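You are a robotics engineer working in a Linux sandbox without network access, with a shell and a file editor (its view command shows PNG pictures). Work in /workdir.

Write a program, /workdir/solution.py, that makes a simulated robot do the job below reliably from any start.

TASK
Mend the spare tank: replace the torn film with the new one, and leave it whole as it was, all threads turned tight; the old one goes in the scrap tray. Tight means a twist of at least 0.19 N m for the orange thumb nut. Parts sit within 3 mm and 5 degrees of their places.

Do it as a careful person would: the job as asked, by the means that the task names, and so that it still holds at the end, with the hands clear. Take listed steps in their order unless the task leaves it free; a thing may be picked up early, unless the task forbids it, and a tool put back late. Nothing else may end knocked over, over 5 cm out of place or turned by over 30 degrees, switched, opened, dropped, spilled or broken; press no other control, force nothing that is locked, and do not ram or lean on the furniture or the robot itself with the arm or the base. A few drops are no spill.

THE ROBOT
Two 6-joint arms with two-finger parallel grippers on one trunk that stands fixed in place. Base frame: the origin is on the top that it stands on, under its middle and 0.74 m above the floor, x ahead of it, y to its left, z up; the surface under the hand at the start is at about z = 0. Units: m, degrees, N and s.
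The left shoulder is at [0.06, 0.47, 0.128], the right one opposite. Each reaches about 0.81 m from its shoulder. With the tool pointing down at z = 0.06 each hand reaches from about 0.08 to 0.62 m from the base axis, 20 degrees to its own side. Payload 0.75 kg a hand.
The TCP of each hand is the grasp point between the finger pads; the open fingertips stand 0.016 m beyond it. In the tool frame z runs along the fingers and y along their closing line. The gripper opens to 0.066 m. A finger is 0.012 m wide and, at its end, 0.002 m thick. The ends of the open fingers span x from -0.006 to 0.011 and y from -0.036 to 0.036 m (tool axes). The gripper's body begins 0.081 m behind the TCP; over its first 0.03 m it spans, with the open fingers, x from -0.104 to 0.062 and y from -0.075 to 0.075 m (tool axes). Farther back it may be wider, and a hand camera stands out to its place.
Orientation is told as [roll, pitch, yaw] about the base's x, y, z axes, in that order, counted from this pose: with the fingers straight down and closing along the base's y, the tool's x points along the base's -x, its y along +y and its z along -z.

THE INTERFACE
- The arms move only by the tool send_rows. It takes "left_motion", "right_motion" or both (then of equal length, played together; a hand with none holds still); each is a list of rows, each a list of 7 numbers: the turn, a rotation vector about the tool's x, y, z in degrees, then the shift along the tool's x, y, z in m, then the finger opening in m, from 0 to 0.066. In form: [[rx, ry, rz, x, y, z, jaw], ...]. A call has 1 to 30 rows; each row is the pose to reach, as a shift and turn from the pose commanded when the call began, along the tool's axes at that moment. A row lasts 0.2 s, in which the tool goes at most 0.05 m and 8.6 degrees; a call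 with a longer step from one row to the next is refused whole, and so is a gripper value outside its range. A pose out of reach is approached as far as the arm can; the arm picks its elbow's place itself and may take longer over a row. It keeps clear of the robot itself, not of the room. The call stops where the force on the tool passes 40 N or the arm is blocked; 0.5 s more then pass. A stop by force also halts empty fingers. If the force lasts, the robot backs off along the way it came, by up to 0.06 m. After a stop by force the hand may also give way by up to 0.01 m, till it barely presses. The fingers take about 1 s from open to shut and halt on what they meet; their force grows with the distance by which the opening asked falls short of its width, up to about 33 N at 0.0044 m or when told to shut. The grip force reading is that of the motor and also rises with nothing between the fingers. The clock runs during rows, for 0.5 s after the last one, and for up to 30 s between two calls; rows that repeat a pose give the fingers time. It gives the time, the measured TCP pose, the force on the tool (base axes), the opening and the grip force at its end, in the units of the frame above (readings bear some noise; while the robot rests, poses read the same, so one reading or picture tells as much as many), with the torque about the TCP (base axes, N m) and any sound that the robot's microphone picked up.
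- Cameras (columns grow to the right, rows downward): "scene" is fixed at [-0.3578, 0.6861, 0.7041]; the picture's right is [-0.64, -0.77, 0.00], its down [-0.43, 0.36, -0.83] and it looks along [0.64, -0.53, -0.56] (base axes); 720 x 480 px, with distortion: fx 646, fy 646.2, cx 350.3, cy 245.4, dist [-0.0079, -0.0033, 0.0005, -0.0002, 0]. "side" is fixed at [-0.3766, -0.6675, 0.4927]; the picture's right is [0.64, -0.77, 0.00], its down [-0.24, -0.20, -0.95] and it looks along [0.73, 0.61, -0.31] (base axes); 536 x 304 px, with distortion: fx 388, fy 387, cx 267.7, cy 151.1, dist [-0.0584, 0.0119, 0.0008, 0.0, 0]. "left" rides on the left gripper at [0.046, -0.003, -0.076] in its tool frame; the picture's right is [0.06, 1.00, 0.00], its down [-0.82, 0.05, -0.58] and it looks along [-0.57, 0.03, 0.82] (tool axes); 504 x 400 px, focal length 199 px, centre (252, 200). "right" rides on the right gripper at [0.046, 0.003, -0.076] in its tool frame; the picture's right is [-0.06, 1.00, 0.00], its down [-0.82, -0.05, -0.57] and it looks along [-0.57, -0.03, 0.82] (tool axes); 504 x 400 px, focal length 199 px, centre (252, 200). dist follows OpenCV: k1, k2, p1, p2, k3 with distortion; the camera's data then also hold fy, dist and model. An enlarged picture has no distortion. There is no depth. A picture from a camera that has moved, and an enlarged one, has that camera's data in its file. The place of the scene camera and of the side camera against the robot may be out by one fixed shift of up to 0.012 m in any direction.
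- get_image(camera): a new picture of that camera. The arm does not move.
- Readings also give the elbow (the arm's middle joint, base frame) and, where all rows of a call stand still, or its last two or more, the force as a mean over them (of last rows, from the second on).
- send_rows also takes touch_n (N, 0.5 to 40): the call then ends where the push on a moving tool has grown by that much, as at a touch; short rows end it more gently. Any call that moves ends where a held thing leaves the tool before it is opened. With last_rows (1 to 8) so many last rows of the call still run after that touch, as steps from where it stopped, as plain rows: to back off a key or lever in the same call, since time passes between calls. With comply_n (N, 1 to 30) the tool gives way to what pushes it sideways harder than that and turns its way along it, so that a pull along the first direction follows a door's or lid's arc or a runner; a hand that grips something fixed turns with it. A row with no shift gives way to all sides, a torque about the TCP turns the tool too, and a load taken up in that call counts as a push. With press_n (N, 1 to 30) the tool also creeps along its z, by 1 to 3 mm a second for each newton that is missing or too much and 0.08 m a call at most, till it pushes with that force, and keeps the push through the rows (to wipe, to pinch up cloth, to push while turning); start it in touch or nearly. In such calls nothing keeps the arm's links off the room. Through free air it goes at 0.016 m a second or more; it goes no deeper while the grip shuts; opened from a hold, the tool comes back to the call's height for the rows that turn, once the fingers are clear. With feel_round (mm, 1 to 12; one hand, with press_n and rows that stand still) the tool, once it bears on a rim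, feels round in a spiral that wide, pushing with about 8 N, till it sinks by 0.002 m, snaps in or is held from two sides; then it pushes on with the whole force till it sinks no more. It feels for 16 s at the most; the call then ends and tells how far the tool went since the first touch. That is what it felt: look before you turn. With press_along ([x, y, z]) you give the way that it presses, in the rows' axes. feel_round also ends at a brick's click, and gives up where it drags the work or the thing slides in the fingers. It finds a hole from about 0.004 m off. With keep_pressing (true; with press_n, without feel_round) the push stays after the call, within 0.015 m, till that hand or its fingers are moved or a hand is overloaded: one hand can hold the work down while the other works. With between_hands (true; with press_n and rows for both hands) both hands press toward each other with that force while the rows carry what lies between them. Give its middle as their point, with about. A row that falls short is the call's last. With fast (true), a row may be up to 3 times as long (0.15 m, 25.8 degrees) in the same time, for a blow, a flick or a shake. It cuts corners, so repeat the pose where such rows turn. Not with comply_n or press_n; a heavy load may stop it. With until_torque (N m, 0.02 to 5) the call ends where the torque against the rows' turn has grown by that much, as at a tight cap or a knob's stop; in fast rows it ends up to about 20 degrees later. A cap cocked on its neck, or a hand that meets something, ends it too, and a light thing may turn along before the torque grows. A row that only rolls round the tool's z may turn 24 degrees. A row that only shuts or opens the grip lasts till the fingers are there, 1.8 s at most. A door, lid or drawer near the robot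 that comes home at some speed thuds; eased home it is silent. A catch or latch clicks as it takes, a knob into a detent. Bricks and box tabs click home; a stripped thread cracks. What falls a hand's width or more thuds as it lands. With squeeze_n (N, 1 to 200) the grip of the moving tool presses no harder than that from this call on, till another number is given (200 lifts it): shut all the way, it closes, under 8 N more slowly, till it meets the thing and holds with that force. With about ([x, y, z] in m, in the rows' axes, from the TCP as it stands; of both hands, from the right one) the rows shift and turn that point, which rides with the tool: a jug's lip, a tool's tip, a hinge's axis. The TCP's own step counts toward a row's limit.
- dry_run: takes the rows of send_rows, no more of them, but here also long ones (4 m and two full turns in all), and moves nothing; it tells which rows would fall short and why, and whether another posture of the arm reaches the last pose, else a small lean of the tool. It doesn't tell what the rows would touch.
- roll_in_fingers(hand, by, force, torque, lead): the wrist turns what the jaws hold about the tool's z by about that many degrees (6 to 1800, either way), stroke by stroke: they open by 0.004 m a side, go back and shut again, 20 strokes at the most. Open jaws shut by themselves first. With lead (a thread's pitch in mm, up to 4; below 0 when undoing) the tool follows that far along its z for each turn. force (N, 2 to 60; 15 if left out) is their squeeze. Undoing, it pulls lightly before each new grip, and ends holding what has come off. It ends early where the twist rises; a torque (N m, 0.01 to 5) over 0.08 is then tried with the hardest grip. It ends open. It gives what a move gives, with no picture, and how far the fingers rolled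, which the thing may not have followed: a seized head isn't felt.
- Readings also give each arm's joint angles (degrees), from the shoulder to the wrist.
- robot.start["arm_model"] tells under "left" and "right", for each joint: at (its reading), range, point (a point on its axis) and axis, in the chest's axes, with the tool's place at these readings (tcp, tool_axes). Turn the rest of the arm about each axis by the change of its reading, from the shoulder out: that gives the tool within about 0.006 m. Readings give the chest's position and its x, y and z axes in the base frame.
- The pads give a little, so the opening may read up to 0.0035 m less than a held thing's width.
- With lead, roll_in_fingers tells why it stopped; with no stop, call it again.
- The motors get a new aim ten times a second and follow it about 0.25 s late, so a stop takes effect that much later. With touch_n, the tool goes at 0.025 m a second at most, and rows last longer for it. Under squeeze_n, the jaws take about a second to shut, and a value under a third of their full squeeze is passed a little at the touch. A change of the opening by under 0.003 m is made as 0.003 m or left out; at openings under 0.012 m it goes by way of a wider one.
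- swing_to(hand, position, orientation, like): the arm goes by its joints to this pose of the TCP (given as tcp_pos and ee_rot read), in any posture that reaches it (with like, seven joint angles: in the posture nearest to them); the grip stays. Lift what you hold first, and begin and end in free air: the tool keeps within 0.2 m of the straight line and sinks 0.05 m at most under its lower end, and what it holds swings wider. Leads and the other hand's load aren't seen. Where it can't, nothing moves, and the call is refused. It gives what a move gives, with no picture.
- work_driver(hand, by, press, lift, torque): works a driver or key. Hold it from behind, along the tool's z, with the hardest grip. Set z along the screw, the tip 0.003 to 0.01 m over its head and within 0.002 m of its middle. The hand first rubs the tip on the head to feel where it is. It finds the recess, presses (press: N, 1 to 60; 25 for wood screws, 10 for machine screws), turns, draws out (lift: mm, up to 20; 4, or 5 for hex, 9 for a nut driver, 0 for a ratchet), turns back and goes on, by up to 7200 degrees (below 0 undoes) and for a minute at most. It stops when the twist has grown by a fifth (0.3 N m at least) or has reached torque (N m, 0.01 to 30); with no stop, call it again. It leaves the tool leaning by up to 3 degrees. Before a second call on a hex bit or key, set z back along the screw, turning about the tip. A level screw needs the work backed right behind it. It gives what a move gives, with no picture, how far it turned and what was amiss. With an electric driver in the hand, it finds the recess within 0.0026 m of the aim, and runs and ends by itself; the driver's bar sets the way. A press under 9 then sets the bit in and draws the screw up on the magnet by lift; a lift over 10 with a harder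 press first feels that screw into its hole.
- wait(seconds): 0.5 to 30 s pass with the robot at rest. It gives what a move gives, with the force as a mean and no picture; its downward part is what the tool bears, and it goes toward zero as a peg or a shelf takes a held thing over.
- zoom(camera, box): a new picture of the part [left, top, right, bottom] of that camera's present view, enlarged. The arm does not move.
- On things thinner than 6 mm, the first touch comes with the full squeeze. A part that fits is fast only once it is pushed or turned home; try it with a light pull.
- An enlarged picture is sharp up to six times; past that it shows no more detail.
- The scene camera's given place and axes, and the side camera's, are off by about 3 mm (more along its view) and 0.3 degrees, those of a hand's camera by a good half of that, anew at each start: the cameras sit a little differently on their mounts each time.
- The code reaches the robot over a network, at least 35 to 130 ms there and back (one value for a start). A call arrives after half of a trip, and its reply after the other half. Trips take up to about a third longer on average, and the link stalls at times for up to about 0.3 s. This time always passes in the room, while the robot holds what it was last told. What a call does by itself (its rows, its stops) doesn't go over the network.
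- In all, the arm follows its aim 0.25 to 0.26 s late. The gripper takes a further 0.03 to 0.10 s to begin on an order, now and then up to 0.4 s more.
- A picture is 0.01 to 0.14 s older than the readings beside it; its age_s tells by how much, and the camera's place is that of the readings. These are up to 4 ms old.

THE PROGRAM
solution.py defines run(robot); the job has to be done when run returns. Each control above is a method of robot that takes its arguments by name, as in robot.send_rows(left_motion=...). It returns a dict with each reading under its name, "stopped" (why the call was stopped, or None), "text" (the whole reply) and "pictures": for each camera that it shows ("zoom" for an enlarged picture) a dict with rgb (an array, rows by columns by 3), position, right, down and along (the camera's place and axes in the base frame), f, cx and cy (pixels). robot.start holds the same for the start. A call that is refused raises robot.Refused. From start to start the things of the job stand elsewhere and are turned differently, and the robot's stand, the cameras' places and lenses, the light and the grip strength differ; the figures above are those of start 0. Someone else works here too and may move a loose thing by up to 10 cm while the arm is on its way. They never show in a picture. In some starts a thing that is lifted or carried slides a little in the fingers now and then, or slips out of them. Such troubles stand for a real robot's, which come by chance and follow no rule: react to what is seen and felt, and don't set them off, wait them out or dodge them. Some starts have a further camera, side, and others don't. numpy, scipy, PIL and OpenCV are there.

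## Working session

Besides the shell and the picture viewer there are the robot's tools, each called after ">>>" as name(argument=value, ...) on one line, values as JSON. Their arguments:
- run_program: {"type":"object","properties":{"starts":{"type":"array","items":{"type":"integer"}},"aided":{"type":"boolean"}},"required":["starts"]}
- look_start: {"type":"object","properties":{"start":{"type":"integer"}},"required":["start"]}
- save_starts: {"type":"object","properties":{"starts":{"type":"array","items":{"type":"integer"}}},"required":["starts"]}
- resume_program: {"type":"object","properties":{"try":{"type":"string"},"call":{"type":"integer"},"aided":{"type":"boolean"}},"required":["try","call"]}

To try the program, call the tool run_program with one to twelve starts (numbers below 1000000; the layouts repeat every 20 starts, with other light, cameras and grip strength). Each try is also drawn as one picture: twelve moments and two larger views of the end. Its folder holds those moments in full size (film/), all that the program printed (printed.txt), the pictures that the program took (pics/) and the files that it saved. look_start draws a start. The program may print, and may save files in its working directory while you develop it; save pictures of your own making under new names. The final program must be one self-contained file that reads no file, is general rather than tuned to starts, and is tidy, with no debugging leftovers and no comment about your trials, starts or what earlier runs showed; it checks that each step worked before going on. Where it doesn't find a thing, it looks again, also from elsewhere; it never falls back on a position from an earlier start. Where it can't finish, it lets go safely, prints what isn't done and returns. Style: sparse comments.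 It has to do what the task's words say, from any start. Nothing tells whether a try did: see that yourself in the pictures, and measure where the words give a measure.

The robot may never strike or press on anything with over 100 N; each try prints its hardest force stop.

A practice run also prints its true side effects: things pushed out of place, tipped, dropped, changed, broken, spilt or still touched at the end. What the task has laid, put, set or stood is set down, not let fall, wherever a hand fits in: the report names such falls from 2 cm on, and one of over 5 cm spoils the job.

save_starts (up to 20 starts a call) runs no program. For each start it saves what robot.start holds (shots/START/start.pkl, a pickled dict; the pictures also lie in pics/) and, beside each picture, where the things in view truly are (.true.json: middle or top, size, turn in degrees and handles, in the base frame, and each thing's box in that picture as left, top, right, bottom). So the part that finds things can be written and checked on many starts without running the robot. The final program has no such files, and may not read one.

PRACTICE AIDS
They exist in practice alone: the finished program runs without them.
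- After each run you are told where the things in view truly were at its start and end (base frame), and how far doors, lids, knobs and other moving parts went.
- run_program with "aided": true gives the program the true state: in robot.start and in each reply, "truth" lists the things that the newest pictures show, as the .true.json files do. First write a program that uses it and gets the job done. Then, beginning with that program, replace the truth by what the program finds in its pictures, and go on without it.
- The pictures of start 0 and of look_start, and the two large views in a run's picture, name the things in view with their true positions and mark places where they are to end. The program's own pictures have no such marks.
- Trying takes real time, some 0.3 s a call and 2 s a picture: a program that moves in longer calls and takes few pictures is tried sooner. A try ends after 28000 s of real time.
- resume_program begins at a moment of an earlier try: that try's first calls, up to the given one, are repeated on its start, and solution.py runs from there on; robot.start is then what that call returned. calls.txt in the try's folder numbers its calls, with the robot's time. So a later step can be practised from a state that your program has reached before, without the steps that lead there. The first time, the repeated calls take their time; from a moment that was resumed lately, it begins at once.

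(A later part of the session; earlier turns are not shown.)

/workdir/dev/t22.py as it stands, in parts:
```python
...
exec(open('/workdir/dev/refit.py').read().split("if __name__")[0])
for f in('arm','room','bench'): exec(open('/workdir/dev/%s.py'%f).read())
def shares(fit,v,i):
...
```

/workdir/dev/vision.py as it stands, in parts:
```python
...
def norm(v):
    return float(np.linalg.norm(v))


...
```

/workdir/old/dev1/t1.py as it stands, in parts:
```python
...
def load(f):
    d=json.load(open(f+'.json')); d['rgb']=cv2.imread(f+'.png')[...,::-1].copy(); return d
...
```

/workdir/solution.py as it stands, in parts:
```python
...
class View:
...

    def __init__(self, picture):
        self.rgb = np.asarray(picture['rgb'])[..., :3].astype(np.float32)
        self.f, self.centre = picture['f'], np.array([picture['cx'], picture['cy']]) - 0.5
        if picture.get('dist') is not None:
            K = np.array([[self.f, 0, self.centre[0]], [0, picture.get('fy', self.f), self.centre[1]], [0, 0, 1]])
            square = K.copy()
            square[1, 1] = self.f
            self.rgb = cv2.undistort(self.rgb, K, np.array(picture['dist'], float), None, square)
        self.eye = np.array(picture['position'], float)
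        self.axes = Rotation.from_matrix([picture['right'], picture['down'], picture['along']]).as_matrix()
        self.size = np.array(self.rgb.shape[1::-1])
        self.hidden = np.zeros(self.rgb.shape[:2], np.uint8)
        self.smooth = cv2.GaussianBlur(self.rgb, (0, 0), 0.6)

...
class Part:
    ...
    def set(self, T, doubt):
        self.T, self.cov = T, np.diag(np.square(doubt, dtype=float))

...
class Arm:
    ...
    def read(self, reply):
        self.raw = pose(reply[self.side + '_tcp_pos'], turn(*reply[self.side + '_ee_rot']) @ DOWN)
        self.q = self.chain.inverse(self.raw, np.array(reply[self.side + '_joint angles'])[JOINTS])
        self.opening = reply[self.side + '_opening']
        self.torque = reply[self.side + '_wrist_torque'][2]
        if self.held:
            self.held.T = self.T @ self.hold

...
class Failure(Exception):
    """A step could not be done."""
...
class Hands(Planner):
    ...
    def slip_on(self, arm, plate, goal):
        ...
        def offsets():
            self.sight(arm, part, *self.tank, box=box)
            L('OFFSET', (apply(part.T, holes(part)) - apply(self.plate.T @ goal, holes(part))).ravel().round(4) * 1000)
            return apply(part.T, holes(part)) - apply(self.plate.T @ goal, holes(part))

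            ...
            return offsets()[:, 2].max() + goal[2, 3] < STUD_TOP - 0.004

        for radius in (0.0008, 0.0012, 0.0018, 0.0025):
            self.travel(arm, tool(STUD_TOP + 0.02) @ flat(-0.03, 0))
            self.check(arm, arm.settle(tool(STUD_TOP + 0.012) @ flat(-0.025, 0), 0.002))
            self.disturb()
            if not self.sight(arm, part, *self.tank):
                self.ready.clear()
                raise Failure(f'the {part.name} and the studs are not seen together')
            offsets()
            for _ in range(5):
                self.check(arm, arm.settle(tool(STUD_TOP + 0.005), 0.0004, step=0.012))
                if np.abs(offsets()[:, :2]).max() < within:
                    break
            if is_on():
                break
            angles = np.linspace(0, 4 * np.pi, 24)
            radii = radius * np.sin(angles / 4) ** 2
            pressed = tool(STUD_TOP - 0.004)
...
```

>>> run_program(starts=[112,113,114,115,116,117,118,119,120,121,122,123], aided=true)

```text
start 112: the program ran to its end; ended at 1430 s after 752 calls; force stops 0; side effects: none; picture: runs/024_start112/film.png
truly, at the start (base frame, m): new film middle [0.227, -0.219, 0.01], turned 7.0 degrees; red gasket middle [0.29, 0.01, 0.021], turned -90.0 degrees; black tank rim middle [0.29, 0.01, 0.025], turned -90.0 degrees; orange thumb nut middle [0.241, 0.086, 0.042], turned -90.0 degrees; orange thumb nut middle [0.242, -0.065, 0.042], turned -90.0 degrees; orange thumb nut middle [0.338, 0.086, 0.042], turned -90.0 degrees; orange thumb nut middle [0.339, -0.065, 0.042], turned -90.0 degrees; torn film middle [0.29, 0.01, 0.018], turned -90.0 degrees; scrap top [0.415, 0.38, 0.004], turned -90.0 degrees; steel bottom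 plate middle [0.29, 0.01, 0.024], turned -90.0 degrees; leaflet middle [0.54, -0.019, 0.133], turned -87.0 degrees; wooden rest middle [0.4, -0.33, 0.004], turned -90.0 degrees; scrap tray middle [0.415, 0.38, 0.015], turned -90.0 degrees
truly, at the end (base frame, m): new film middle [0.289, 0.01, 0.018], turned -90.0 degrees; red gasket middle [0.29, 0.01, 0.021], turned -91.0 degrees; black tank rim middle [0.29, 0.01, 0.025], turned -91.0 degrees; orange thumb nut middle [0.242, 0.086, 0.042], turned -115.0 degrees; orange thumb nut middle [0.241, -0.065, 0.042], turned -101.0 degrees; orange thumb nut middle [0.339, 0.085, 0.042], turned -122.0 degrees; orange thumb nut middle [0.338, -0.066, 0.042], turned -146.0 degrees; torn film middle [0.417, 0.381, 0.014], turned -90.0 degrees; scrap top [0.415, 0.38, 0.004], turned -90.0 degrees; wooden rest middle [0.4, -0.33, 0.004], turned -90.0 degrees; scrap tray middle [0.415, 0.38, 0.015], turned -90.0 degrees; steel bottom plate middle [0.29, 0.01, 0.024], turned -90.0 degrees
Trying again: the nut slipped out of the fingers.
Trying again: the rim slipped out of the fingers.
The tank is mended and the torn film lies in the scrap tray.

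start 113: the program ran to its end; ended at 1323 s after 719 calls; force stops 0; side effects: none; picture: runs/024_start113/film.png
truly, at the start (base frame, m): new film middle [0.418, -0.237, 0.018], turned 143.0 degrees; red gasket middle [0.29, 0.11, 0.021], turned -90.0 degrees; black tank rim middle [0.29, 0.11, 0.025], turned -90.0 degrees; orange thumb nut middle [0.241, 0.186, 0.042], turned -90.0 degrees; orange thumb nut middle [0.241, 0.035, 0.042], turned -90.0 degrees; orange thumb nut middle [0.338, 0.186, 0.042], turned -90.0 degrees; orange thumb nut middle [0.338, 0.035, 0.042], turned -90.0 degrees; torn film middle [0.29, 0.11, 0.018], turned -90.0 degrees; scrap top [0.415, 0.48, 0.004], turned -90.0 degrees; wooden rest middle [0.4, -0.23, 0.004], turned -90.0 degrees; leaflet middle [0.55, 0.111, 0.133], turned -92.0 degrees; steel bottom plate middle [0.29, 0.11, 0.024], turned -90.0 degrees; scrap tray middle [0.415, 0.48, 0.015], turned -90.0 degrees
truly, at the end (base frame, m): new film middle [0.289, 0.111, 0.018], turned 90.0 degrees; red gasket middle [0.29, 0.112, 0.021], turned -90.0 degrees; black tank rim middle [0.289, 0.111, 0.025], turned -90.0 degrees; orange thumb nut middle [0.241, 0.186, 0.042], turned -136.0 degrees; orange thumb nut middle [0.241, 0.035, 0.042], turned -78.0 degrees; orange thumb nut middle [0.338, 0.186, 0.042], turned -106.0 degrees; orange thumb nut middle [0.338, 0.035, 0.042], turned 179.0 degrees; torn film middle [0.414, 0.478, 0.014], turned -90.0 degrees; scrap top [0.415, 0.48, 0.004], turned -90.0 degrees; wooden rest middle [0.4, -0.23, 0.004], turned -90.0 degrees; scrap tray middle [0.415, 0.48, 0.015], turned -90.0 degrees; steel bottom plate middle [0.29, 0.111, 0.024], turned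 -90.0 degrees; leaflet middle [0.55, 0.111, 0.133], turned -92.0 degrees
The tank is mended and the torn film lies in the scrap tray.

start 114: the program ran to its end; ended at 1500 s after 844 calls; force stops 0; side effects: none; picture: runs/024_start114/film.png
truly, at the start (base frame, m): new film middle [0.152, -0.276, 0.01], turned -38.0 degrees; red gasket middle [0.19, 0.06, 0.021], turned -90.0 degrees; black tank rim middle [0.19, 0.06, 0.025], turned -90.0 degrees; orange thumb nut middle [0.141, 0.136, 0.042], turned -90.0 degrees; orange thumb nut middle [0.142, -0.015, 0.042], turned -90.0 degrees; orange thumb nut middle [0.238, 0.136, 0.042], turned -90.0 degrees; orange thumb nut middle [0.239, -0.015, 0.042], turned -90.0 degrees; torn film middle [0.19, 0.06, 0.018], turned -90.0 degrees; scrap top [0.315, 0.43, 0.004], turned -90.0 degrees; leaflet middle [0.451, 0.064, 0.133], turned -88.0 degrees; steel bottom plate middle [0.19, 0.06, 0.024], turned -90.0 degrees; wooden rest middle [0.3, -0.28, 0.004], turned -90.0 degrees; scrap tray middle [0.315, 0.43, 0.015], turned -90.0 degrees
truly, at the end (base frame, m): new film middle [0.191, 0.06, 0.018], turned -90.0 degrees; red gasket middle [0.191, 0.059, 0.021], turned -90.0 degrees; black tank rim middle [0.19, 0.06, 0.025], turned -90.0 degrees; orange thumb nut middle [0.142, 0.136, 0.042], turned -101.0 degrees; orange thumb nut middle [0.141, -0.015, 0.042], turned -59.0 degrees; orange thumb nut middle [0.239, 0.136, 0.042], turned -176.0 degrees; orange thumb nut middle [0.238, -0.015, 0.042], turned -90.0 degrees; torn film middle [0.315, 0.432, 0.014], turned -88.0 degrees; scrap top [0.315, 0.43, 0.004], turned -90.0 degrees; wooden rest middle [0.3, -0.28, 0.004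], turned -90.0 degrees; scrap tray middle [0.315, 0.43, 0.015], turned -90.0 degrees; steel bottom plate middle [0.19, 0.06, 0.024], turned -90.0 degrees; leaflet middle [0.451, 0.064, 0.133], turned -88.0 degrees
Trying again: the new film is not where it was.
The tank is mended and the torn film lies in the scrap tray.

start 115: the program ran to its end; ended at 1475 s after 824 calls; force stops 0; side effects: none; picture: runs/024_start115/film.png
truly, at the start (base frame, m): new film middle [0.229, -0.33, 0.016], turned -29.0 degrees; red gasket middle [0.19, 0.06, 0.021], turned -90.0 degrees; black tank rim middle [0.19, 0.06, 0.025], turned -90.0 degrees; orange thumb nut middle [0.141, 0.136, 0.042], turned -90.0 degrees; orange thumb nut middle [0.141, -0.015, 0.042], turned -90.0 degrees; orange thumb nut middle [0.238, 0.136, 0.042], turned -90.0 degrees; orange thumb nut middle [0.238, -0.015, 0.042], turned -90.0 degrees; torn film middle [0.19, 0.06, 0.018], turned -90.0 degrees; scrap top [0.315, 0.43, 0.004], turned -90.0 degrees; leaflet middle [0.397, 0.044, 0.133], turned -97.0 degrees; wooden rest middle [0.315, -0.287, 0.004], turned -108.0 degrees; scrap tray middle [0.315, 0.43, 0.015], turned -90.0 degrees; steel bottom plate middle [0.19, 0.06, 0.024], turned -90.0 degrees
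truly, at the end (base frame, m): new film middle [0.191, 0.061, 0.018], turned -90.0 degrees; red gasket middle [0.191, 0.061, 0.021], turned -90.0 degrees; black tank rim middle [0.191, 0.06, 0.025], turned -90.0 degrees; orange thumb nut middle [0.142, 0.136, 0.042], turned -125.0 degrees; orange thumb nut middle [0.141, -0.015, 0.042], turned -92.0 degrees; orange thumb nut middle [0.239, 0.135, 0.042], turned -97.0 degrees; orange thumb nut middle [0.238, -0.016, 0.042], turned 27.0 degrees; torn film middle [0.313, 0.429, 0.014], turned -90.0 degrees; scrap top [0.315, 0.43, 0.004], turned -90.0 degrees; wooden rest middle [0.315, -0.287, 0.004], turned -108.0 degrees; scrap tray middle [0.315, 0.43, 0.015], turned -90.0 degrees; steel bottom plate middle [0.19, 0.06, 0.024], turned -90.0 degrees; leaflet middle [0.397, 0.044, 0.133], turned -97.0 degrees
The tank is mended and the torn film lies in the scrap tray.

start 116: the program ran to its end; ended at 1390 s after 726 calls; force stops 0; side effects: none; picture: runs/024_start116/film.png
truly, at the start (base frame, m): new film middle [0.207, -0.18, 0.014], turned -118.0 degrees; red gasket middle [0.19, 0.06, 0.021], turned -90.0 degrees; black tank rim middle [0.19, 0.06, 0.025], turned -90.0 degrees; orange thumb nut middle [0.141, 0.136, 0.042], turned -90.0 degrees; orange thumb nut middle [0.141, -0.015, 0.042], turned -90.0 degrees; orange thumb nut middle [0.238, 0.136, 0.042], turned -90.0 degrees; orange thumb nut middle [0.238, -0.015, 0.042], turned -90.0 degrees; torn film middle [0.19, 0.06, 0.018], turned -90.0 degrees; scrap top [0.315, 0.43, 0.004], turned -90.0 degrees; leaflet middle [0.453, 0.06, 0.133], turned -90.0 degrees; steel bottom plate middle [0.19, 0.06, 0.024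], turned -90.0 degrees; wooden rest middle [0.3, -0.28, 0.004], turned -90.0 degrees; scrap tray middle [0.315, 0.43, 0.015], turned -90.0 degrees
truly, at the end (base frame, m): new film middle [0.189, 0.06, 0.018], turned -90.0 degrees; red gasket middle [0.19, 0.059, 0.021], turned -90.0 degrees; black tank rim middle [0.189, 0.06, 0.025], turned -90.0 degrees; orange thumb nut middle [0.142, 0.135, 0.042], turned -131.0 degrees; orange thumb nut middle [0.141, -0.016, 0.042], turned -82.0 degrees; orange thumb nut middle [0.239, 0.135, 0.042], turned -96.0 degrees; orange thumb nut middle [0.238, -0.016, 0.042], turned -168.0 degrees; torn film middle [0.315, 0.426, 0.014], turned -91.0 degrees; scrap top [0.315, 0.43, 0.004], turned -90.0 degrees; wooden rest middle [0.3, -0.28, 0.004], turned -90.0 degrees; scrap tray middle [0.315, 0.43, 0.015], turned -90.0 degrees; steel bottom plate middle [0.19, 0.06, 0.024], turned -90.0 degrees; leaflet middle [0.453, 0.06, 0.133], turned -90.0 degrees
Trying again: the rim is not where it was.
The tank is mended and the torn film lies in the scrap tray.

start 117: the program ran to its end; ended at 1278 s after 695 calls; force stops 0; side effects: none; picture: runs/024_start117/film.png
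truly, at the start (base frame, m): new film middle [0.187, -0.276, 0.01], turned -42.0 degrees; red gasket middle [0.29, 0.06, 0.021], turned -90.0 degrees; black tank rim middle [0.29, 0.06, 0.025], turned -90.0 degrees; orange thumb nut middle [0.241, 0.136, 0.042], turned -90.0 degrees; orange thumb nut middle [0.241, -0.015, 0.042], turned -90.0 degrees; orange thumb nut middle [0.338, 0.136, 0.042], turned -90.0 degrees; orange thumb nut middle [0.338, -0.015, 0.042], turned -90.0 degrees; torn film middle [0.29, 0.06, 0.018], turned -90.0 degrees; scrap top [0.415, 0.43, 0.004], turned -90.0 degrees; steel bottom plate middle [0.29, 0.06, 0.024], turned -90.0 degrees; leaflet middle [0.529, 0.056, 0.133], turned -86.0 degrees; wooden rest middle [0.4, -0.28, 0.004], turned -90.0 degrees; scrap tray middle [0.415, 0.43, 0.015], turned -90.0 degrees
truly, at the end (base frame, m): new film middle [0.29, 0.06, 0.018], turned -90.0 degrees; red gasket middle [0.29, 0.06, 0.021], turned -90.0 degrees; black tank rim middle [0.291, 0.06, 0.025], turned -90.0 degrees; orange thumb nut middle [0.242, 0.136, 0.042], turned -52.0 degrees; orange thumb nut middle [0.241, -0.015, 0.042], turned -88.0 degrees; orange thumb nut middle [0.339, 0.135, 0.042], turned -135.0 degrees; orange thumb nut middle [0.338, -0.016, 0.042], turned -96.0 degrees; torn film middle [0.416, 0.43, 0.014], turned -89.0 degrees; scrap top [0.415, 0.43, 0.004], turned -90.0 degrees; wooden rest middle [0.4, -0.28, 0.004], turned -90.0 degrees; scrap tray middle [0.415, 0.43, 0.015], turned -90.0 degrees; steel bottom plate middle [0.29, 0.06, 0.024], turned -90.0 degrees
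The tank is mended and the torn film lies in the scrap tray.

start 118: the program ran to its end; ended at 1429 s after 824 calls; force stops 0; side effects: none; picture: runs/024_start118/film.png
truly, at the start (base frame, m): new film middle [0.119, -0.207, 0.01], turned -148.0 degrees; red gasket middle [0.19, 0.06, 0.021], turned -90.0 degrees; black tank rim middle [0.19, 0.06, 0.025], turned -90.0 degrees; orange thumb nut middle [0.141, 0.136, 0.042], turned -90.0 degrees; orange thumb nut middle [0.142, -0.015, 0.042], turned -90.0 degrees; orange thumb nut middle [0.238, 0.136, 0.042], turned -90.0 degrees; orange thumb nut middle [0.239, -0.015, 0.042], turned -90.0 degrees; torn film middle [0.19, 0.06, 0.018], turned -90.0 degrees; scrap top [0.315, 0.43, 0.004], turned -90.0 degrees; leaflet middle [0.424, 0.028, 0.133], turned -88.0 degrees; steel bottom plate middle [0.19, 0.06, 0.024], turned -90.0 degrees; scrap tray middle [0.315, 0.43, 0.015], turned -90.0 degrees; wooden rest middle [0.3, -0.28, 0.004], turned -90.0 degrees
truly, at the end (base frame, m): new film middle [0.191, 0.06, 0.018], turned 89.0 degrees; red gasket middle [0.189, 0.061, 0.021], turned -90.0 degrees; black tank rim middle [0.19, 0.061, 0.025], turned -90.0 degrees; orange thumb nut middle [0.142, 0.136, 0.042], turned -152.0 degrees; orange thumb nut middle [0.141, -0.015, 0.042], turned 7.0 degrees; orange thumb nut middle [0.239, 0.135, 0.042], turned -112.0 degrees; orange thumb nut middle [0.238, -0.016, 0.042], turned -155.0 degrees; torn film middle [0.314, 0.43, 0.014], turned -90.0 degrees; scrap top [0.315, 0.43, 0.004], turned -90.0 degrees; wooden rest middle [0.3, -0.28, 0.004], turned -90.0 degrees; scrap tray middle [0.315, 0.43, 0.015], turned -90.0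 degrees; steel bottom plate middle [0.19, 0.06, 0.024], turned -90.0 degrees; leaflet middle [0.424, 0.028, 0.133], turned -88.0 degrees
The tank is mended and the torn film lies in the scrap tray.

start 119: the program ran to its end; ended at 1450 s after 800 calls; force stops 0; side effects: none; picture: runs/024_start119/film.png
truly, at the start (base frame, m): new film middle [0.252, -0.32, 0.01], turned -46.0 degrees; red gasket middle [0.34, 0.01, 0.021], turned -90.0 degrees; black tank rim middle [0.34, 0.01, 0.025], turned -90.0 degrees; orange thumb nut middle [0.291, 0.086, 0.042], turned -90.0 degrees; orange thumb nut middle [0.291, -0.065, 0.042], turned -90.0 degrees; orange thumb nut middle [0.388, 0.086, 0.042], turned -90.0 degrees; orange thumb nut middle [0.388, -0.065, 0.042], turned -90.0 degrees; torn film middle [0.34, 0.01, 0.018], turned -90.0 degrees; scrap top [0.465, 0.38, 0.004], turned -90.0 degrees; steel bottom plate middle [0.34, 0.01, 0.024], turned -90.0 degrees; wooden rest middle [0.45, -0.33, 0.004], turned -90.0 degrees; leaflet middle [0.602, 0.01, 0.133], turned -92.0 degrees; scrap tray middle [0.465, 0.38, 0.015], turned -90.0 degrees
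truly, at the end (base frame, m): new film middle [0.34, 0.01, 0.018], turned -90.0 degrees; red gasket middle [0.341, 0.01, 0.021], turned -91.0 degrees; black tank rim middle [0.34, 0.01, 0.025], turned -91.0 degrees; orange thumb nut middle [0.292, 0.086, 0.042], turned -127.0 degrees; orange thumb nut middle [0.291, -0.065, 0.042], turned -63.0 degrees; orange thumb nut middle [0.389, 0.085, 0.042], turned -100.0 degrees; orange thumb nut middle [0.388, -0.066, 0.042], turned -134.0 degrees; torn film middle [0.467, 0.374, 0.014], turned -91.0 degrees; scrap top [0.465, 0.38, 0.004], turned -90.0 degrees; scrap tray middle [0.465, 0.38, 0.015], turned -90.0 degrees; wooden rest middle [0.45, -0.33, 0.004], turned -90.0 degrees; steel bottom plate middle [0.34, 0.01, 0.024], turned -90.0 degrees
The tank is mended and the torn film lies in the scrap tray.

start 120: the program ran to its end; ended at 1309 s after 683 calls; force stops 0; side effects: none; picture: runs/024_start120/film.png
truly, at the start (base frame, m): new film middle [0.47, -0.322, 0.01], turned 95.0 degrees; red gasket middle [0.24, 0.06, 0.021], turned -90.0 degrees; black tank rim middle [0.24, 0.06, 0.025], turned -90.0 degrees; orange thumb nut middle [0.191, 0.136, 0.042], turned -90.0 degrees; orange thumb nut middle [0.191, -0.015, 0.042], turned -90.0 degrees; orange thumb nut middle [0.288, 0.136, 0.042], turned -90.0 degrees; orange thumb nut middle [0.288, -0.015, 0.042], turned -90.0 degrees; torn film middle [0.24, 0.06, 0.018], turned -90.0 degrees; scrap top [0.365, 0.43, 0.004], turned -90.0 degrees; leaflet middle [0.449, 0.053, 0.133], turned -87.0 degrees; wooden rest middle [0.35, -0.28, 0.004], turned -90.0 degrees; steel bottom plate middle [0.24, 0.06, 0.024], turned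 -90.0 degrees; scrap tray middle [0.365, 0.43, 0.015], turned -90.0 degrees
truly, at the end (base frame, m): new film middle [0.24, 0.06, 0.018], turned 90.0 degrees; red gasket middle [0.24, 0.06, 0.021], turned -90.0 degrees; black tank rim middle [0.241, 0.059, 0.025], turned -90.0 degrees; orange thumb nut middle [0.192, 0.136, 0.042], turned -76.0 degrees; orange thumb nut middle [0.191, -0.015, 0.042], turned -86.0 degrees; orange thumb nut middle [0.289, 0.135, 0.042], turned 51.0 degrees; orange thumb nut middle [0.288, -0.016, 0.042], turned -126.0 degrees; torn film middle [0.363, 0.431, 0.014], turned -90.0 degrees; scrap top [0.365, 0.43, 0.004], turned -90.0 degrees; wooden rest middle [0.35, -0.28, 0.004], turned -90.0 degrees; scrap tray middle [0.365, 0.43, 0.015], turned -90.0 degrees; steel bottom plate middle [0.24, 0.06, 0.024], turned -90.0 degrees; leaflet middle [0.449, 0.053, 0.133], turned -87.0 degrees
The tank is mended and the torn film lies in the scrap tray.

start 121: the program ran to its end; ended at 1352 s after 744 calls; force stops 0; side effects: none; picture: runs/024_start121/film.png
truly, at the start (base frame, m): new film middle [0.369, -0.35, 0.016], turned -167.0 degrees; red gasket middle [0.24, 0.01, 0.021], turned -90.0 degrees; black tank rim middle [0.24, 0.01, 0.025], turned -90.0 degrees; orange thumb nut middle [0.191, 0.086, 0.042], turned -90.0 degrees; orange thumb nut middle [0.191, -0.065, 0.042], turned -90.0 degrees; orange thumb nut middle [0.288, 0.086, 0.042], turned -90.0 degrees; orange thumb nut middle [0.288, -0.065, 0.042], turned -90.0 degrees; torn film middle [0.24, 0.01, 0.018], turned -90.0 degrees; scrap top [0.365, 0.38, 0.004], turned -90.0 degrees; leaflet middle [0.496, -0.011, 0.133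], turned -94.0 degrees; steel bottom plate middle [0.24, 0.01, 0.024], turned -90.0 degrees; wooden rest middle [0.35, -0.33, 0.004], turned -90.0 degrees; scrap tray middle [0.365, 0.38, 0.015], turned -90.0 degrees
truly, at the end (base frame, m): new film middle [0.24, 0.01, 0.018], turned -90.0 degrees; red gasket middle [0.239, 0.011, 0.021], turned -90.0 degrees; black tank rim middle [0.24, 0.01, 0.025], turned -90.0 degrees; orange thumb nut middle [0.192, 0.086, 0.042], turned -161.0 degrees; orange thumb nut middle [0.191, -0.065, 0.042], turned -95.0 degrees; orange thumb nut middle [0.289, 0.085, 0.042], turned -93.0 degrees; orange thumb nut middle [0.288, -0.066, 0.042], turned -112.0 degrees; torn film middle [0.366, 0.38, 0.014], turned -90.0 degrees; scrap top [0.365, 0.38, 0.004], turned -90.0 degrees; wooden rest middle [0.35, -0.33, 0.004], turned -90.0 degrees; scrap tray middle [0.365, 0.38, 0.015], turned -90.0 degrees; steel bottom plate middle [0.24, 0.01, 0.024], turned -90.0 degrees
The tank is mended and the torn film lies in the scrap tray.

start 122: the program ran to its end; ended at 1282 s after 694 calls; force stops 0; side effects: none; picture: runs/024_start122/film.png
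truly, at the start (base frame, m): new film middle [0.195, -0.148, 0.014], turned 61.0 degrees; red gasket middle [0.19, 0.11, 0.021], turned -90.0 degrees; black tank rim middle [0.19, 0.11, 0.025], turned -90.0 degrees; orange thumb nut middle [0.141, 0.186, 0.042], turned -90.0 degrees; orange thumb nut middle [0.141, 0.035, 0.042], turned -90.0 degrees; orange thumb nut middle [0.238, 0.186, 0.042], turned -90.0 degrees; orange thumb nut middle [0.238, 0.035, 0.042], turned -90.0 degrees; torn film middle [0.19, 0.11, 0.018], turned -90.0 degrees; scrap top [0.315, 0.48, 0.004], turned -90.0 degrees; scrap tray middle [0.315, 0.48, 0.015], turned -90.0 degrees; leaflet middle [0.424, 0.082, 0.133], turned -87.0 degrees; wooden rest middle [0.3, -0.23, 0.004], turned -90.0 degrees; steel bottom plate middle [0.19, 0.11, 0.024], turned -90.0 degrees
truly, at the end (base frame, m): new film middle [0.19, 0.111, 0.018], turned 90.0 degrees; red gasket middle [0.19, 0.111, 0.021], turned -90.0 degrees; black tank rim middle [0.191, 0.111, 0.025], turned -90.0 degrees; orange thumb nut middle [0.142, 0.186, 0.042], turned -149.0 degrees; orange thumb nut middle [0.142, 0.035, 0.042], turned -139.0 degrees; orange thumb nut middle [0.239, 0.186, 0.042], turned -143.0 degrees; orange thumb nut middle [0.239, 0.035, 0.042], turned -83.0 degrees; torn film middle [0.316, 0.481, 0.014], turned -90.0 degrees; scrap top [0.315, 0.48, 0.004], turned -90.0 degrees; wooden rest middle [0.3, -0.23, 0.004], turned -90.0 degrees; scrap tray middle [0.315, 0.48, 0.015], turned -90.0 degrees; steel bottom plate middle [0.19, 0.111, 0.024], turned -90.0 degrees; leaflet middle [0.424, 0.082, 0.133], turned -87.0 degrees
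The tank is mended and the torn film lies in the scrap tray.

start 123: the program ran to its end; ended at 1416 s after 806 calls; force stops 0; side effects: none; picture: runs/024_start123/film.png
truly, at the start (base frame, m): new film middle [0.084, -0.252, 0.015], turned 10.0 degrees; red gasket middle [0.14, 0.01, 0.021], turned -90.0 degrees; black tank rim middle [0.14, 0.01, 0.025], turned -90.0 degrees; orange thumb nut middle [0.091, 0.086, 0.042], turned -90.0 degrees; orange thumb nut middle [0.091, -0.065, 0.042], turned -90.0 degrees; orange thumb nut middle [0.188, 0.086, 0.042], turned -90.0 degrees; orange thumb nut middle [0.188, -0.065, 0.042], turned -90.0 degrees; torn film middle [0.14, 0.01, 0.018], turned -90.0 degrees; scrap top [0.265, 0.38, 0.004], turned -90.0 degrees; leaflet middle [0.387, 0.001, 0.133], turned -93.0 degrees; scrap tray middle [0.265, 0.38, 0.015], turned -90.0 degrees; steel bottom plate middle [0.14, 0.01, 0.024], turned -90.0 degrees; wooden rest middle [0.185, -0.3, 0.004], turned -86.0 degrees
truly, at the end (base frame, m): new film middle [0.14, 0.011, 0.018], turned -90.0 degrees; red gasket middle [0.14, 0.01, 0.021], turned -91.0 degrees; black tank rim middle [0.14, 0.01, 0.025], turned -90.0 degrees; orange thumb nut middle [0.092, 0.086, 0.042], turned -136.0 degrees; orange thumb nut middle [0.091, -0.065, 0.042], turned 99.0 degrees; orange thumb nut middle [0.189, 0.085, 0.042], turned -110.0 degrees; orange thumb nut middle [0.188, -0.066, 0.042], turned 155.0 degrees; torn film middle [0.26, 0.377, 0.014], turned -91.0 degrees; scrap top [0.265, 0.38, 0.004], turned -90.0 degrees; wooden rest middle [0.185, -0.3, 0.004], turned -86.0 degrees; scrap tray middle [0.265, 0.38, 0.015], turned -90.0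 degrees; leaflet middle [0.387, 0.001, 0.133], turned -93.0 degrees; steel bottom plate middle [0.14, 0.01, 0.024], turned -90.0 degrees
The tank is mended and the torn film lies in the scrap tray.
```

```bash
cd /workdir; for s in 118 120 123; do echo == $s; grep -h "TWISTS" runs/024_start$s/log.txt | cut -c1-150; done; grep -il "crack\|thud\|sound" runs/024_*/log.txt; grep -ih "crack\|thud\|sound" runs/024_*/log.txt | cut -c1-220 | head; python3 dev/ev.py 024; python3 - <<'E'
import re,glob,numpy as np
v=[]
for f in sorted(glob.glob('/workdir/runs/02[04]_*/log.txt')):
    for l in open(f):
        if 'TWISTS' in l:
            t=[float(x) for x in re.findall(r'-?\d+\.\d+',l.split('TWISTS')[1])]
            v.append((np.convolve(t,(.5,.5)).max(),max(t),len(t),t[0]))
v=np.array(v); print(len(v),v.min(0),np.median(v,0),v.max(0))
E
```

```text
== 118
[465 860s] TWISTS [0.04 0.12 -0.01 0.04 0.06 0.1 0.09 0.07 0.09 0.08 0.06 0.08 0.08 0.03 0.06 0.05 0.05]
[482 892s] TWISTS [0.24 0.25 0.26 0.35 0.27 0.23 0.14 0.32 0.38]
[576 1055s] TWISTS [0.29 0.26 0.32 0.26 0.08 0.3 0.36 0.37]
[674 1203s] TWISTS [0.02 0.03 0.02 0.06 0.04 0.06 0.06 0.06 0.07 0.03 0.09 0.02 0.07 0.08 0.07 0.06 0.03]
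[687 1221s] TWISTS [0.2 0.19 0.27 0.26 0.29 0.35 0.37]
[807 1402s] TWISTS [0.07 0.05 0.04 0.02 0.03 0.04 0.04 0.1 0.1 0.06 0.07 0.04 0.06 0.04 0.05 0.08 0.06]
[820 1418s] TWISTS [0.31 0.27 0.24 0.27 0.19 0.35 0.36]
== 120
[445 884s] TWISTS [0.21 0.26 0.17 0.09 0.25 0.32 0.37]
[531 1024s] TWISTS [0.06 0.06 0.04 0.01 0.07 0.02 0.04 0.06 0.05 0.06 0.04 0.05 0.05 0.06 0.08 0.08 0.04]
[543 1042s] TWISTS [0.3 0.24 0.3 0.2 0.38 0.41]
[610 1176s] TWISTS [0.23 0.28 0.22 0.25 0.38 0.36]
[679 1299s] TWISTS [0.21 0.04 0.27 0.29 0.32 0.42]
== 123
[492 920s] TWISTS [0.21 0.32 0.29 0.32 0.34 0.47]
[576 1055s] TWISTS [0.29 0.25 0.27 0.35 0.47]
[672 1197s] TWISTS [0.08 0.04 0.04 0.05 0.05 0.02 0.05 0.04 0.07 0.06 0.04 0.06 0.04 0.06 0.08 0.05 0.07]
[689 1229s] TWISTS [0.26 0.25 0.16 0.26 0.29 0.33 0.42]
[788 1373s] TWISTS [0.04 0.05 0.05 0.07 0.05 0.07 0.07 0.08 0.06 0.07 0.06 0.08 0.02 0.04 0.1 0.03 0.04]
[802 1405s] TWISTS [0.21 0.22 0.24 0.27 0.31 0.39]
24_start112 149 SLIP left w26 [243. 184.  31.] settle<set_down | stopped in row 7 (left hand): the held thing left the tool; the commanded pose is now the measured one
24_start112 342 SLIP left w15 [ 44. 203.  87.] rise<travel | stopped in row 4 (left hand): the held thing left the tool; the commanded pose is now the measured one
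24_start114 246 MOVED new film [ 104. -214.   10.  -38.    0.] nearest old [ 152. -276.   10.  -38.    0.] settle<close_in
24_start116 331 MOVED black tank rim [-101.  179.   10. -105.    0.] nearest old [ -9. 175.  10. -91.   0.] settle<close_in
151 [0.065 0.07  2.    0.   ] [0.355 0.37  7.    0.21 ] [ 0.485  0.49  17.     0.48 ]
```

View /workdir/runs/024_start112/film.png

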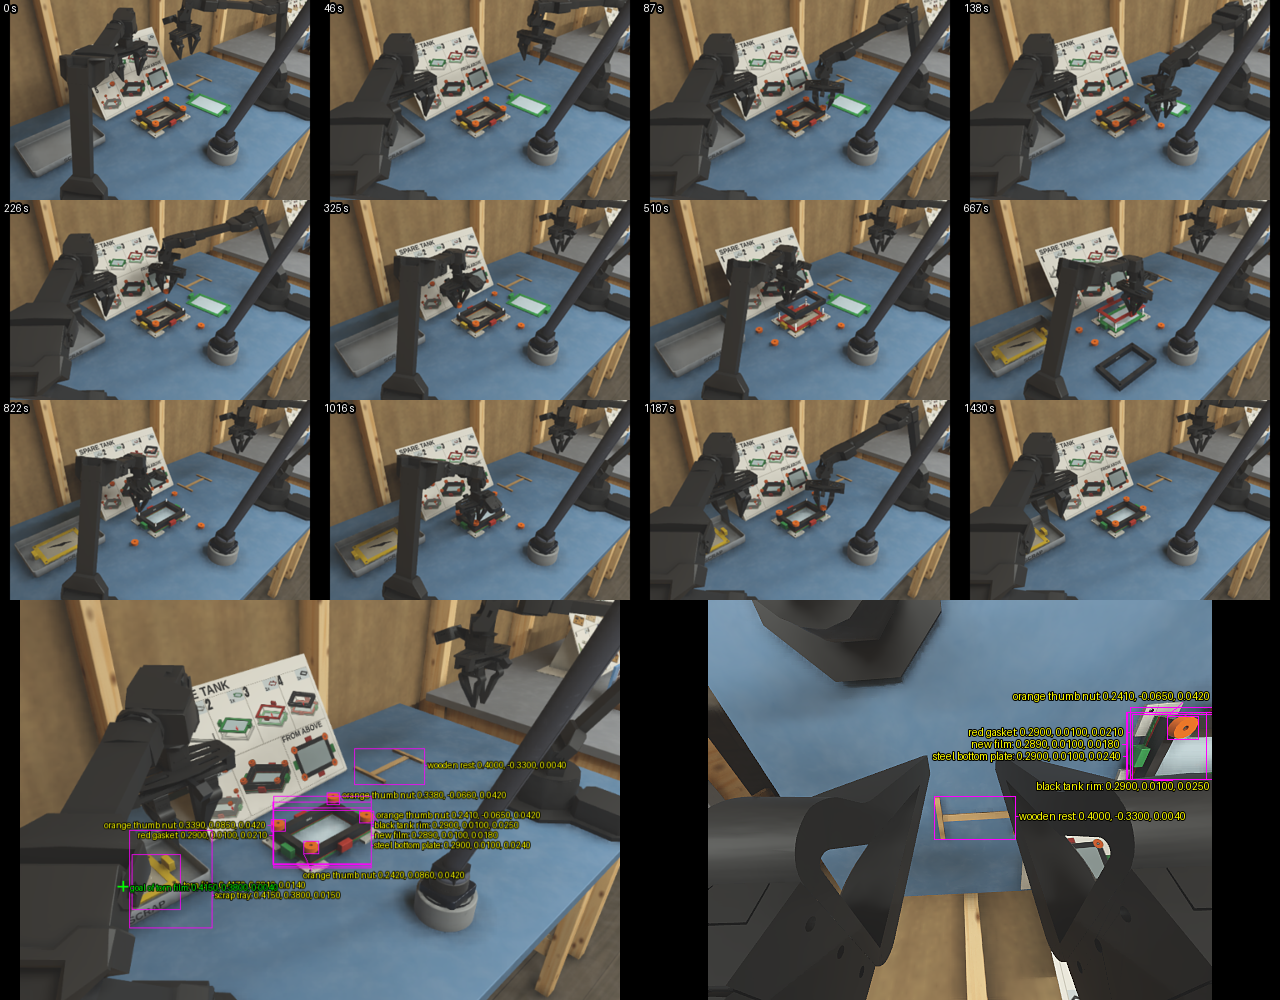

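```bash
cd /workdir; grep -ih "crack\|thud\|sound" runs/02[23]_*/log.txt | cut -c1-260 | head -3; python3 - <<'E'
import pickle,numpy as np
for run,a,b,xy in (('024_start123',664,692,(.091,-.065)),('024_start118',455,484,None)):
    log,start=pickle.load(open('/workdir/runs/%s/log.pkl'%run,'rb'))
    print(run)
    for n in range(a,b):
        name,kw,o=log[n-1]
        if name!='send_rows': continue
        s='left' if 'left_motion' in kw else 'right'
        nuts=[t for t in o.get('truth') or [] if 'nut' in t['name']]
        t=min(nuts,key=lambda t:np.linalg.norm(np.array(t['centre'][:2])-o[s+'_tcp_pos'][:2])) if nuts else None
        print(n,len(kw[s+'_motion']),kw.get('until_torque',''),'yaw',o[s+'_ee_rot'][2],'Tz',o[s+'_wrist_torque'][2],'op',o[s+'_opening'],t and (t['centre'],t['yaw']),(o['stopped'] or '')[:20])
E
```

```text
[58 133s] send r 2 [93.8 -186. 109.3] [5.0 38.0 -45.6] F [-0.4 2.0 -0.6] Tz -0.02 op 40.3 0.1 heard: thud grip<_dropping
[98 223s] send r 2 [24.8 -114.3 104.8] [1.7 55.6 -40.1] F [0.2 1.2 1.5] Tz -0.04 op 39.7 0.0 heard: thud grip<_dropping
[201 428s] send r 2 [113.5 46.4 117.4] [-1.1 0.7 158.9] F [-0.3 -1.8 0.1] Tz 0.02 op 39.7 0.1 heard: thud grip<_dropping
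024_start123
664 2  yaw 80.5 Tz 0.07 op 0.0255 ([0.091, -0.065, 0.044], -141.0) 
665 2  yaw 76.4 Tz 0.06 op 0.0255 ([0.091, -0.065, 0.044], -145.0) 
666 2  yaw 72.6 Tz 0.04 op 0.0255 ([0.091, -0.065, 0.044], -149.0) 
667 2  yaw 68.6 Tz 0.06 op 0.0255 ([0.091, -0.065, 0.044], -153.0) 
668 2  yaw 64.3 Tz 0.04 op 0.0255 ([0.091, -0.065, 0.044], -157.0) 
669 2  yaw 60.4 Tz 0.06 op 0.0255 ([0.091, -0.065, 0.044], -161.0) 
670 2  yaw 56.7 Tz 0.08 op 0.0255 ([0.091, -0.065, 0.044], -165.0) 
671 2  yaw 52.7 Tz 0.05 op 0.0255 ([0.091, -0.065, 0.044], -169.0) 
672 2  yaw 48.3 Tz 0.07 op 0.0255 ([0.091, -0.065, 0.044], -173.0) 
673 2  yaw 48.3 Tz 0.05 op 0.0336 ([0.091, -0.065, 0.044], -173.0) 
674 4  yaw 117.1 Tz -0.01 op 0.0336 ([0.091, -0.065, 0.044], -173.0) 
675 22 0.13 yaw -66.6 Tz 0.06 op 0.0252 ([0.091, -0.065, 0.043], 3.0) 
676 9  yaw 117.3 Tz -0.04 op 0.0343 ([0.091, -0.065, 0.043], 3.0) 
677 22 0.13 yaw -66.3 Tz 0.08 op 0.0252 ([0.091, -0.065, 0.043], 179.0) 
678 9  yaw 117.4 Tz -0.02 op 0.0343 ([0.091, -0.065, 0.043], 178.0) 
679 22 0.13 yaw 57.1 Tz -0.18 op 0.0255 ([0.091, -0.065, 0.042], 118.0) stopped in row 9 (ri
680 4  yaw 118.0 Tz -0.02 op 0.0336 ([0.091, -0.065, 0.042], 118.0) 
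682 2  yaw 117.5 Tz 0.24 op 0.0255 ([0.091, -0.065, 0.042], 117.0) 
683 2  yaw 113.4 Tz 0.26 op 0.0255 ([0.091, -0.065, 0.042], 113.0) 
684 2  yaw 109.6 Tz 0.25 op 0.0255 ([0.091, -0.065, 0.042], 110.0) 
685 2  yaw 105.5 Tz 0.16 op 0.0255 ([0.091, -0.065, 0.042], 110.0) 
686 2  yaw 101.6 Tz 0.26 op 0.0252 ([0.091, -0.065, 0.042], 109.0) 
687 2  yaw 97.8 Tz 0.29 op 0.0252 ([0.091, -0.065, 0.042], 107.0) 
688 2  yaw 93.8 Tz 0.33 op 0.0252 ([0.091, -0.065, 0.042], 103.0) 
689 2  yaw 89.7 Tz 0.42 op 0.0252 ([0.091, -0.065, 0.042], 99.0) 
690 2  yaw 89.1 Tz 0.0 op 0.0339 ([0.091, -0.065, 0.042], 99.0) 
691 5  yaw 89.4 Tz -0.03 op 0.0339 ([0.091, -0.065, 0.042], 99.0) 
024_start118
455 2  yaw 30.1 Tz 0.09 op 0.0251 ([0.239, 0.136, 0.044], -41.0) 
456 2  yaw 25.8 Tz 0.07 op 0.0251 ([0.239, 0.136, 0.044], -45.0) 
457 2  yaw 22.0 Tz 0.09 op 0.0251 ([0.239, 0.136, 0.044], -49.0) 
458 2  yaw 17.9 Tz 0.08 op 0.0251 ([0.239, 0.136, 0.044], -54.0) 
459 2  yaw 14.0 Tz 0.06 op 0.0251 ([0.239, 0.136, 0.043], -57.0) 
460 2  yaw 9.9 Tz 0.08 op 0.0251 ([0.239, 0.136, 0.043], -62.0) 
461 2  yaw 5.8 Tz 0.08 op 0.0251 ([0.239, 0.136, 0.043], -66.0) 
462 2  yaw 2.0 Tz 0.03 op 0.0251 ([0.239, 0.136, 0.043], -70.0) 
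463 2  yaw -2.0 Tz 0.06 op 0.0251 ([0.239, 0.136, 0.043], -74.0) 
464 2  yaw -6.0 Tz 0.05 op 0.0251 ([0.239, 0.136, 0.043], -78.0) 
465 2  yaw -9.9 Tz 0.05 op 0.0251 ([0.239, 0.136, 0.043], -82.0) 
466 2  yaw -10.1 Tz 0.02 op 0.0343 ([0.239, 0.136, 0.043], -82.0) 
467 4  yaw 58.7 Tz -0.02 op 0.0343 ([0.239, 0.136, 0.043], -82.0) 
468 28 0.13 yaw -180.0 Tz 0.09 op 0.0254 ([0.238, 0.136, 0.043], 40.0) 
469 12  yaw 58.5 Tz -0.04 op 0.0343 ([0.238, 0.136, 0.043], 40.0) 
470 28 0.13 yaw -72.6 Tz -0.15 op 0.0254 ([0.238, 0.136, 0.042], -91.0) stopped in row 17 (l
471 7  yaw 58.5 Tz 0.0 op 0.0343 ([0.238, 0.136, 0.042], -89.0) 
473 2  yaw 57.9 Tz 0.24 op 0.0257 ([0.238, 0.136, 0.042], -90.0) 
474 2  yaw 54.0 Tz 0.24 op 0.0257 ([0.238, 0.136, 0.042], -94.0) 
475 2  yaw 50.0 Tz 0.25 op 0.0257 ([0.238, 0.136, 0.042], -98.0) 
476 2  yaw 46.1 Tz 0.26 op 0.0257 ([0.238, 0.136, 0.042], -102.0) 
477 2  yaw 42.0 Tz 0.35 op 0.0257 ([0.238, 0.136, 0.042], -105.0) 
478 2  yaw 38.2 Tz 0.27 op 0.0257 ([0.238, 0.136, 0.042], -106.0) 
479 2  yaw 34.0 Tz 0.23 op 0.0254 ([0.238, 0.136, 0.042], -106.0) 
480 2  yaw 29.9 Tz 0.14 op 0.0251 ([0.238, 0.136, 0.042], -106.0) 
481 2  yaw 26.2 Tz 0.32 op 0.0251 ([0.238, 0.136, 0.042], -108.0) 
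482 2  yaw 22.2 Tz 0.38 op 0.0251 ([0.238, 0.136, 0.042], -112.0) 
483 2  yaw 21.4 Tz 0.06 op 0.034 ([0.238, 0.136, 0.042], -112.0) 
```

```bash
cd /workdir; python3 dev/ev.py 015 016 017 018 019 020 024 2>/dev/null | cut -c1-170 | head -60
```

```text
018_start62 253 MOVED new film [ 124. -125.   10.   61.    0.] nearest old [ 195. -148.   14.   61.    4.] settle<approach
018_start63 452 SLIP left w25 [ 72. 135.  94.] travel<slip_on | stopped in row 7 (left hand): the held thing left the tool; the commanded pose is now the measured one
018_start70 147 SLIP left w26 [185. 224.  32.] settle<set_down | stopped in row 7 (left hand): the held thing left the tool; the commanded pose is now the measured one
018_start70 362 SLIP left w15 [-16. 181.  43.] take<bring | stopped in row 8 (left hand): the held thing left the tool; the commanded pose is now the measured one
018_start71 395 MOVED orange thumb nut [368. 194.   8.  10.   0.] nearest old [288. 234.   8.   4.   0.] settle<approach
020_start81 508 MOVED orange thumb nut [164. 196.   8. -82.   0.] nearest old [215. 202.   8. -82.   0.] settle<close_in
020_start83 359 MOVED orange thumb nut [120. 232.   8. -70.   0.] nearest old [195. 184.   8. -69.   0.] settle<close_in
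020_start86 752 SLIP right w25 [  62. -144.   86.] travel<slip_on | stopped in row 5 (right hand): the held thing left the tool; the commanded pose is now the measured on
020_start88 261 SLIP left w12 [137. 205.  81.] slide<take | stopped in row 19 (left hand): the held thing left the tool; the commanded pose is now the measured one
020_start88 377 SLIP left w15 [ 90. 199.  90.] travel<slip_on | stopped in row 5 (left hand): the held thing left the tool; the commanded pose is now the measured one
020_start91 160 SLIP left w26 [194. 262.  95.] travel<set_down | stopped in row 11 (left hand): the held thing left the tool; the commanded pose is now the measured one
24_start112 149 SLIP left w26 [243. 184.  31.] settle<set_down | stopped in row 7 (left hand): the held thing left the tool; the commanded pose is now the measured one
24_start112 342 SLIP left w15 [ 44. 203.  87.] rise<travel | stopped in row 4 (left hand): the held thing left the tool; the commanded pose is now the measured one
24_start114 246 MOVED new film [ 104. -214.   10.  -38.    0.] nearest old [ 152. -276.   10.  -38.    0.] settle<close_in
24_start116 331 MOVED black tank rim [-101.  179.   10. -105.    0.] nearest old [ -9. 175.  10. -91.   0.] settle<close_in
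```

```bash
cd /workdir; cat > dev/final.py <<'E'
import re,ast,collections
src=''.join(open('/workdir/dev/%s.py'%f).read() for f in 'vision parts hand arm room bench job'.split())
src=re.sub(r'^ +L\(.*\n','',src,flags=re.M)
src=src.replace("""                raise Failure(f'the {part.name} and the studs are not seen together')
            offsets()
""","""                raise Failure(f'the {part.name} and the studs are not seen together')
""") if False else src
open('/workdir/solution.py','w').write(src)
tree=ast.parse(src); used=collections.Counter(); defs=[]
for n in ast.walk(tree):
    if isinstance(n,ast.Name):
        if isinstance(n.ctx,ast.Load): used[n.id]+=1
        else: defs.append((n.id,n.lineno))
    elif isinstance(n,ast.Attribute):
        if isinstance(n.ctx,ast.Load): used[n.attr]+=1
        else: defs.append((n.attr,n.lineno))
    elif isinstance(n,(ast.FunctionDef,ast.ClassDef)): defs.append((n.name,n.lineno))
    elif isinstance(n,ast.alias): defs.append(((n.asname or n.name),0))
print('unused',[(d,l) for d,l in defs if not used[d] and d not in('_','run','__init__')])
for f in ast.walk(tree):
    if isinstance(f,ast.FunctionDef):
        loads={n.id for n in ast.walk(f) if isinstance(n,ast.Name) and isinstance(n.ctx,ast.Load)}
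        stores={n.id for n in ast.walk(f) if isinstance(n,ast.Name) and isinstance(n.ctx,ast.Store)}|{a.arg for a in f.args.args}
        if stores-loads-{'_','self'}: print('unused local',f.name,stores-loads-{'_','self'})
import builtins
names={d for d,_ in defs}|{a.arg for n in ast.walk(tree) if isinstance(n,ast.arguments) for a in n.args+n.kwonlyargs+[x for x in (n.vararg,n.kwarg) if x]}|{n.name for n in ast.walk(tree) if isinstance(n,ast.ExceptHandler)}|set(dir(builtins))
print('undefined',{n.id for n in ast.walk(tree) if isinstance(n,ast.Name)}-names)
L=src.split('\n'); print(len(L),'lines; longest',max(map(len,L)),'; over 120:',sum(len(l)>120 for l in L),'; over 130:',sum(len(l)>130 for l in L))
E
python3 dev/final.py; grep -n "#" solution.py | grep -v "\-\-\-\-"
```

```text
unused []
unused local slip_on {'plate'}
undefined set()
1714 lines; longest 131 ; over 120: 27 ; over 130: 1
104:    # In bright light the red of orange clips, which turns it pale and yellowish.
298:    # Steel mirrors its surroundings, so its edge is where the colour behind it ends.
321:    # A glossy black face may show in any shade, a grey lip may border on shadow, and orange pales at a grazing angle.
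389:        # Edges between two black faces often do not show; a miss there counts half.
514:# How each thing is taken: the tool's poses on it, the opening before and in the grip, and its play there (tool axes).
535:# Outline of one shut finger in the tool frame: the tip's two corners, then round the blade and its knuckle.
832:# The robot's own camera pole and arm bases, as capsules: two ends and a radius.
1034:        # The glossy rim shows some edges wherever it is laid, so it proves nothing.
1308:                # The gasket, which is wider, is laid on the rim.
1350:            # The joints' friction can feel like a light touch.
1404:        # The shut fingers square and centre what they hold.
1430:        # The readings of a leaning hand are less sure.grep: warning: stray \ before -
grep: warning: stray \ before -
grep: warning: stray \ before -
```

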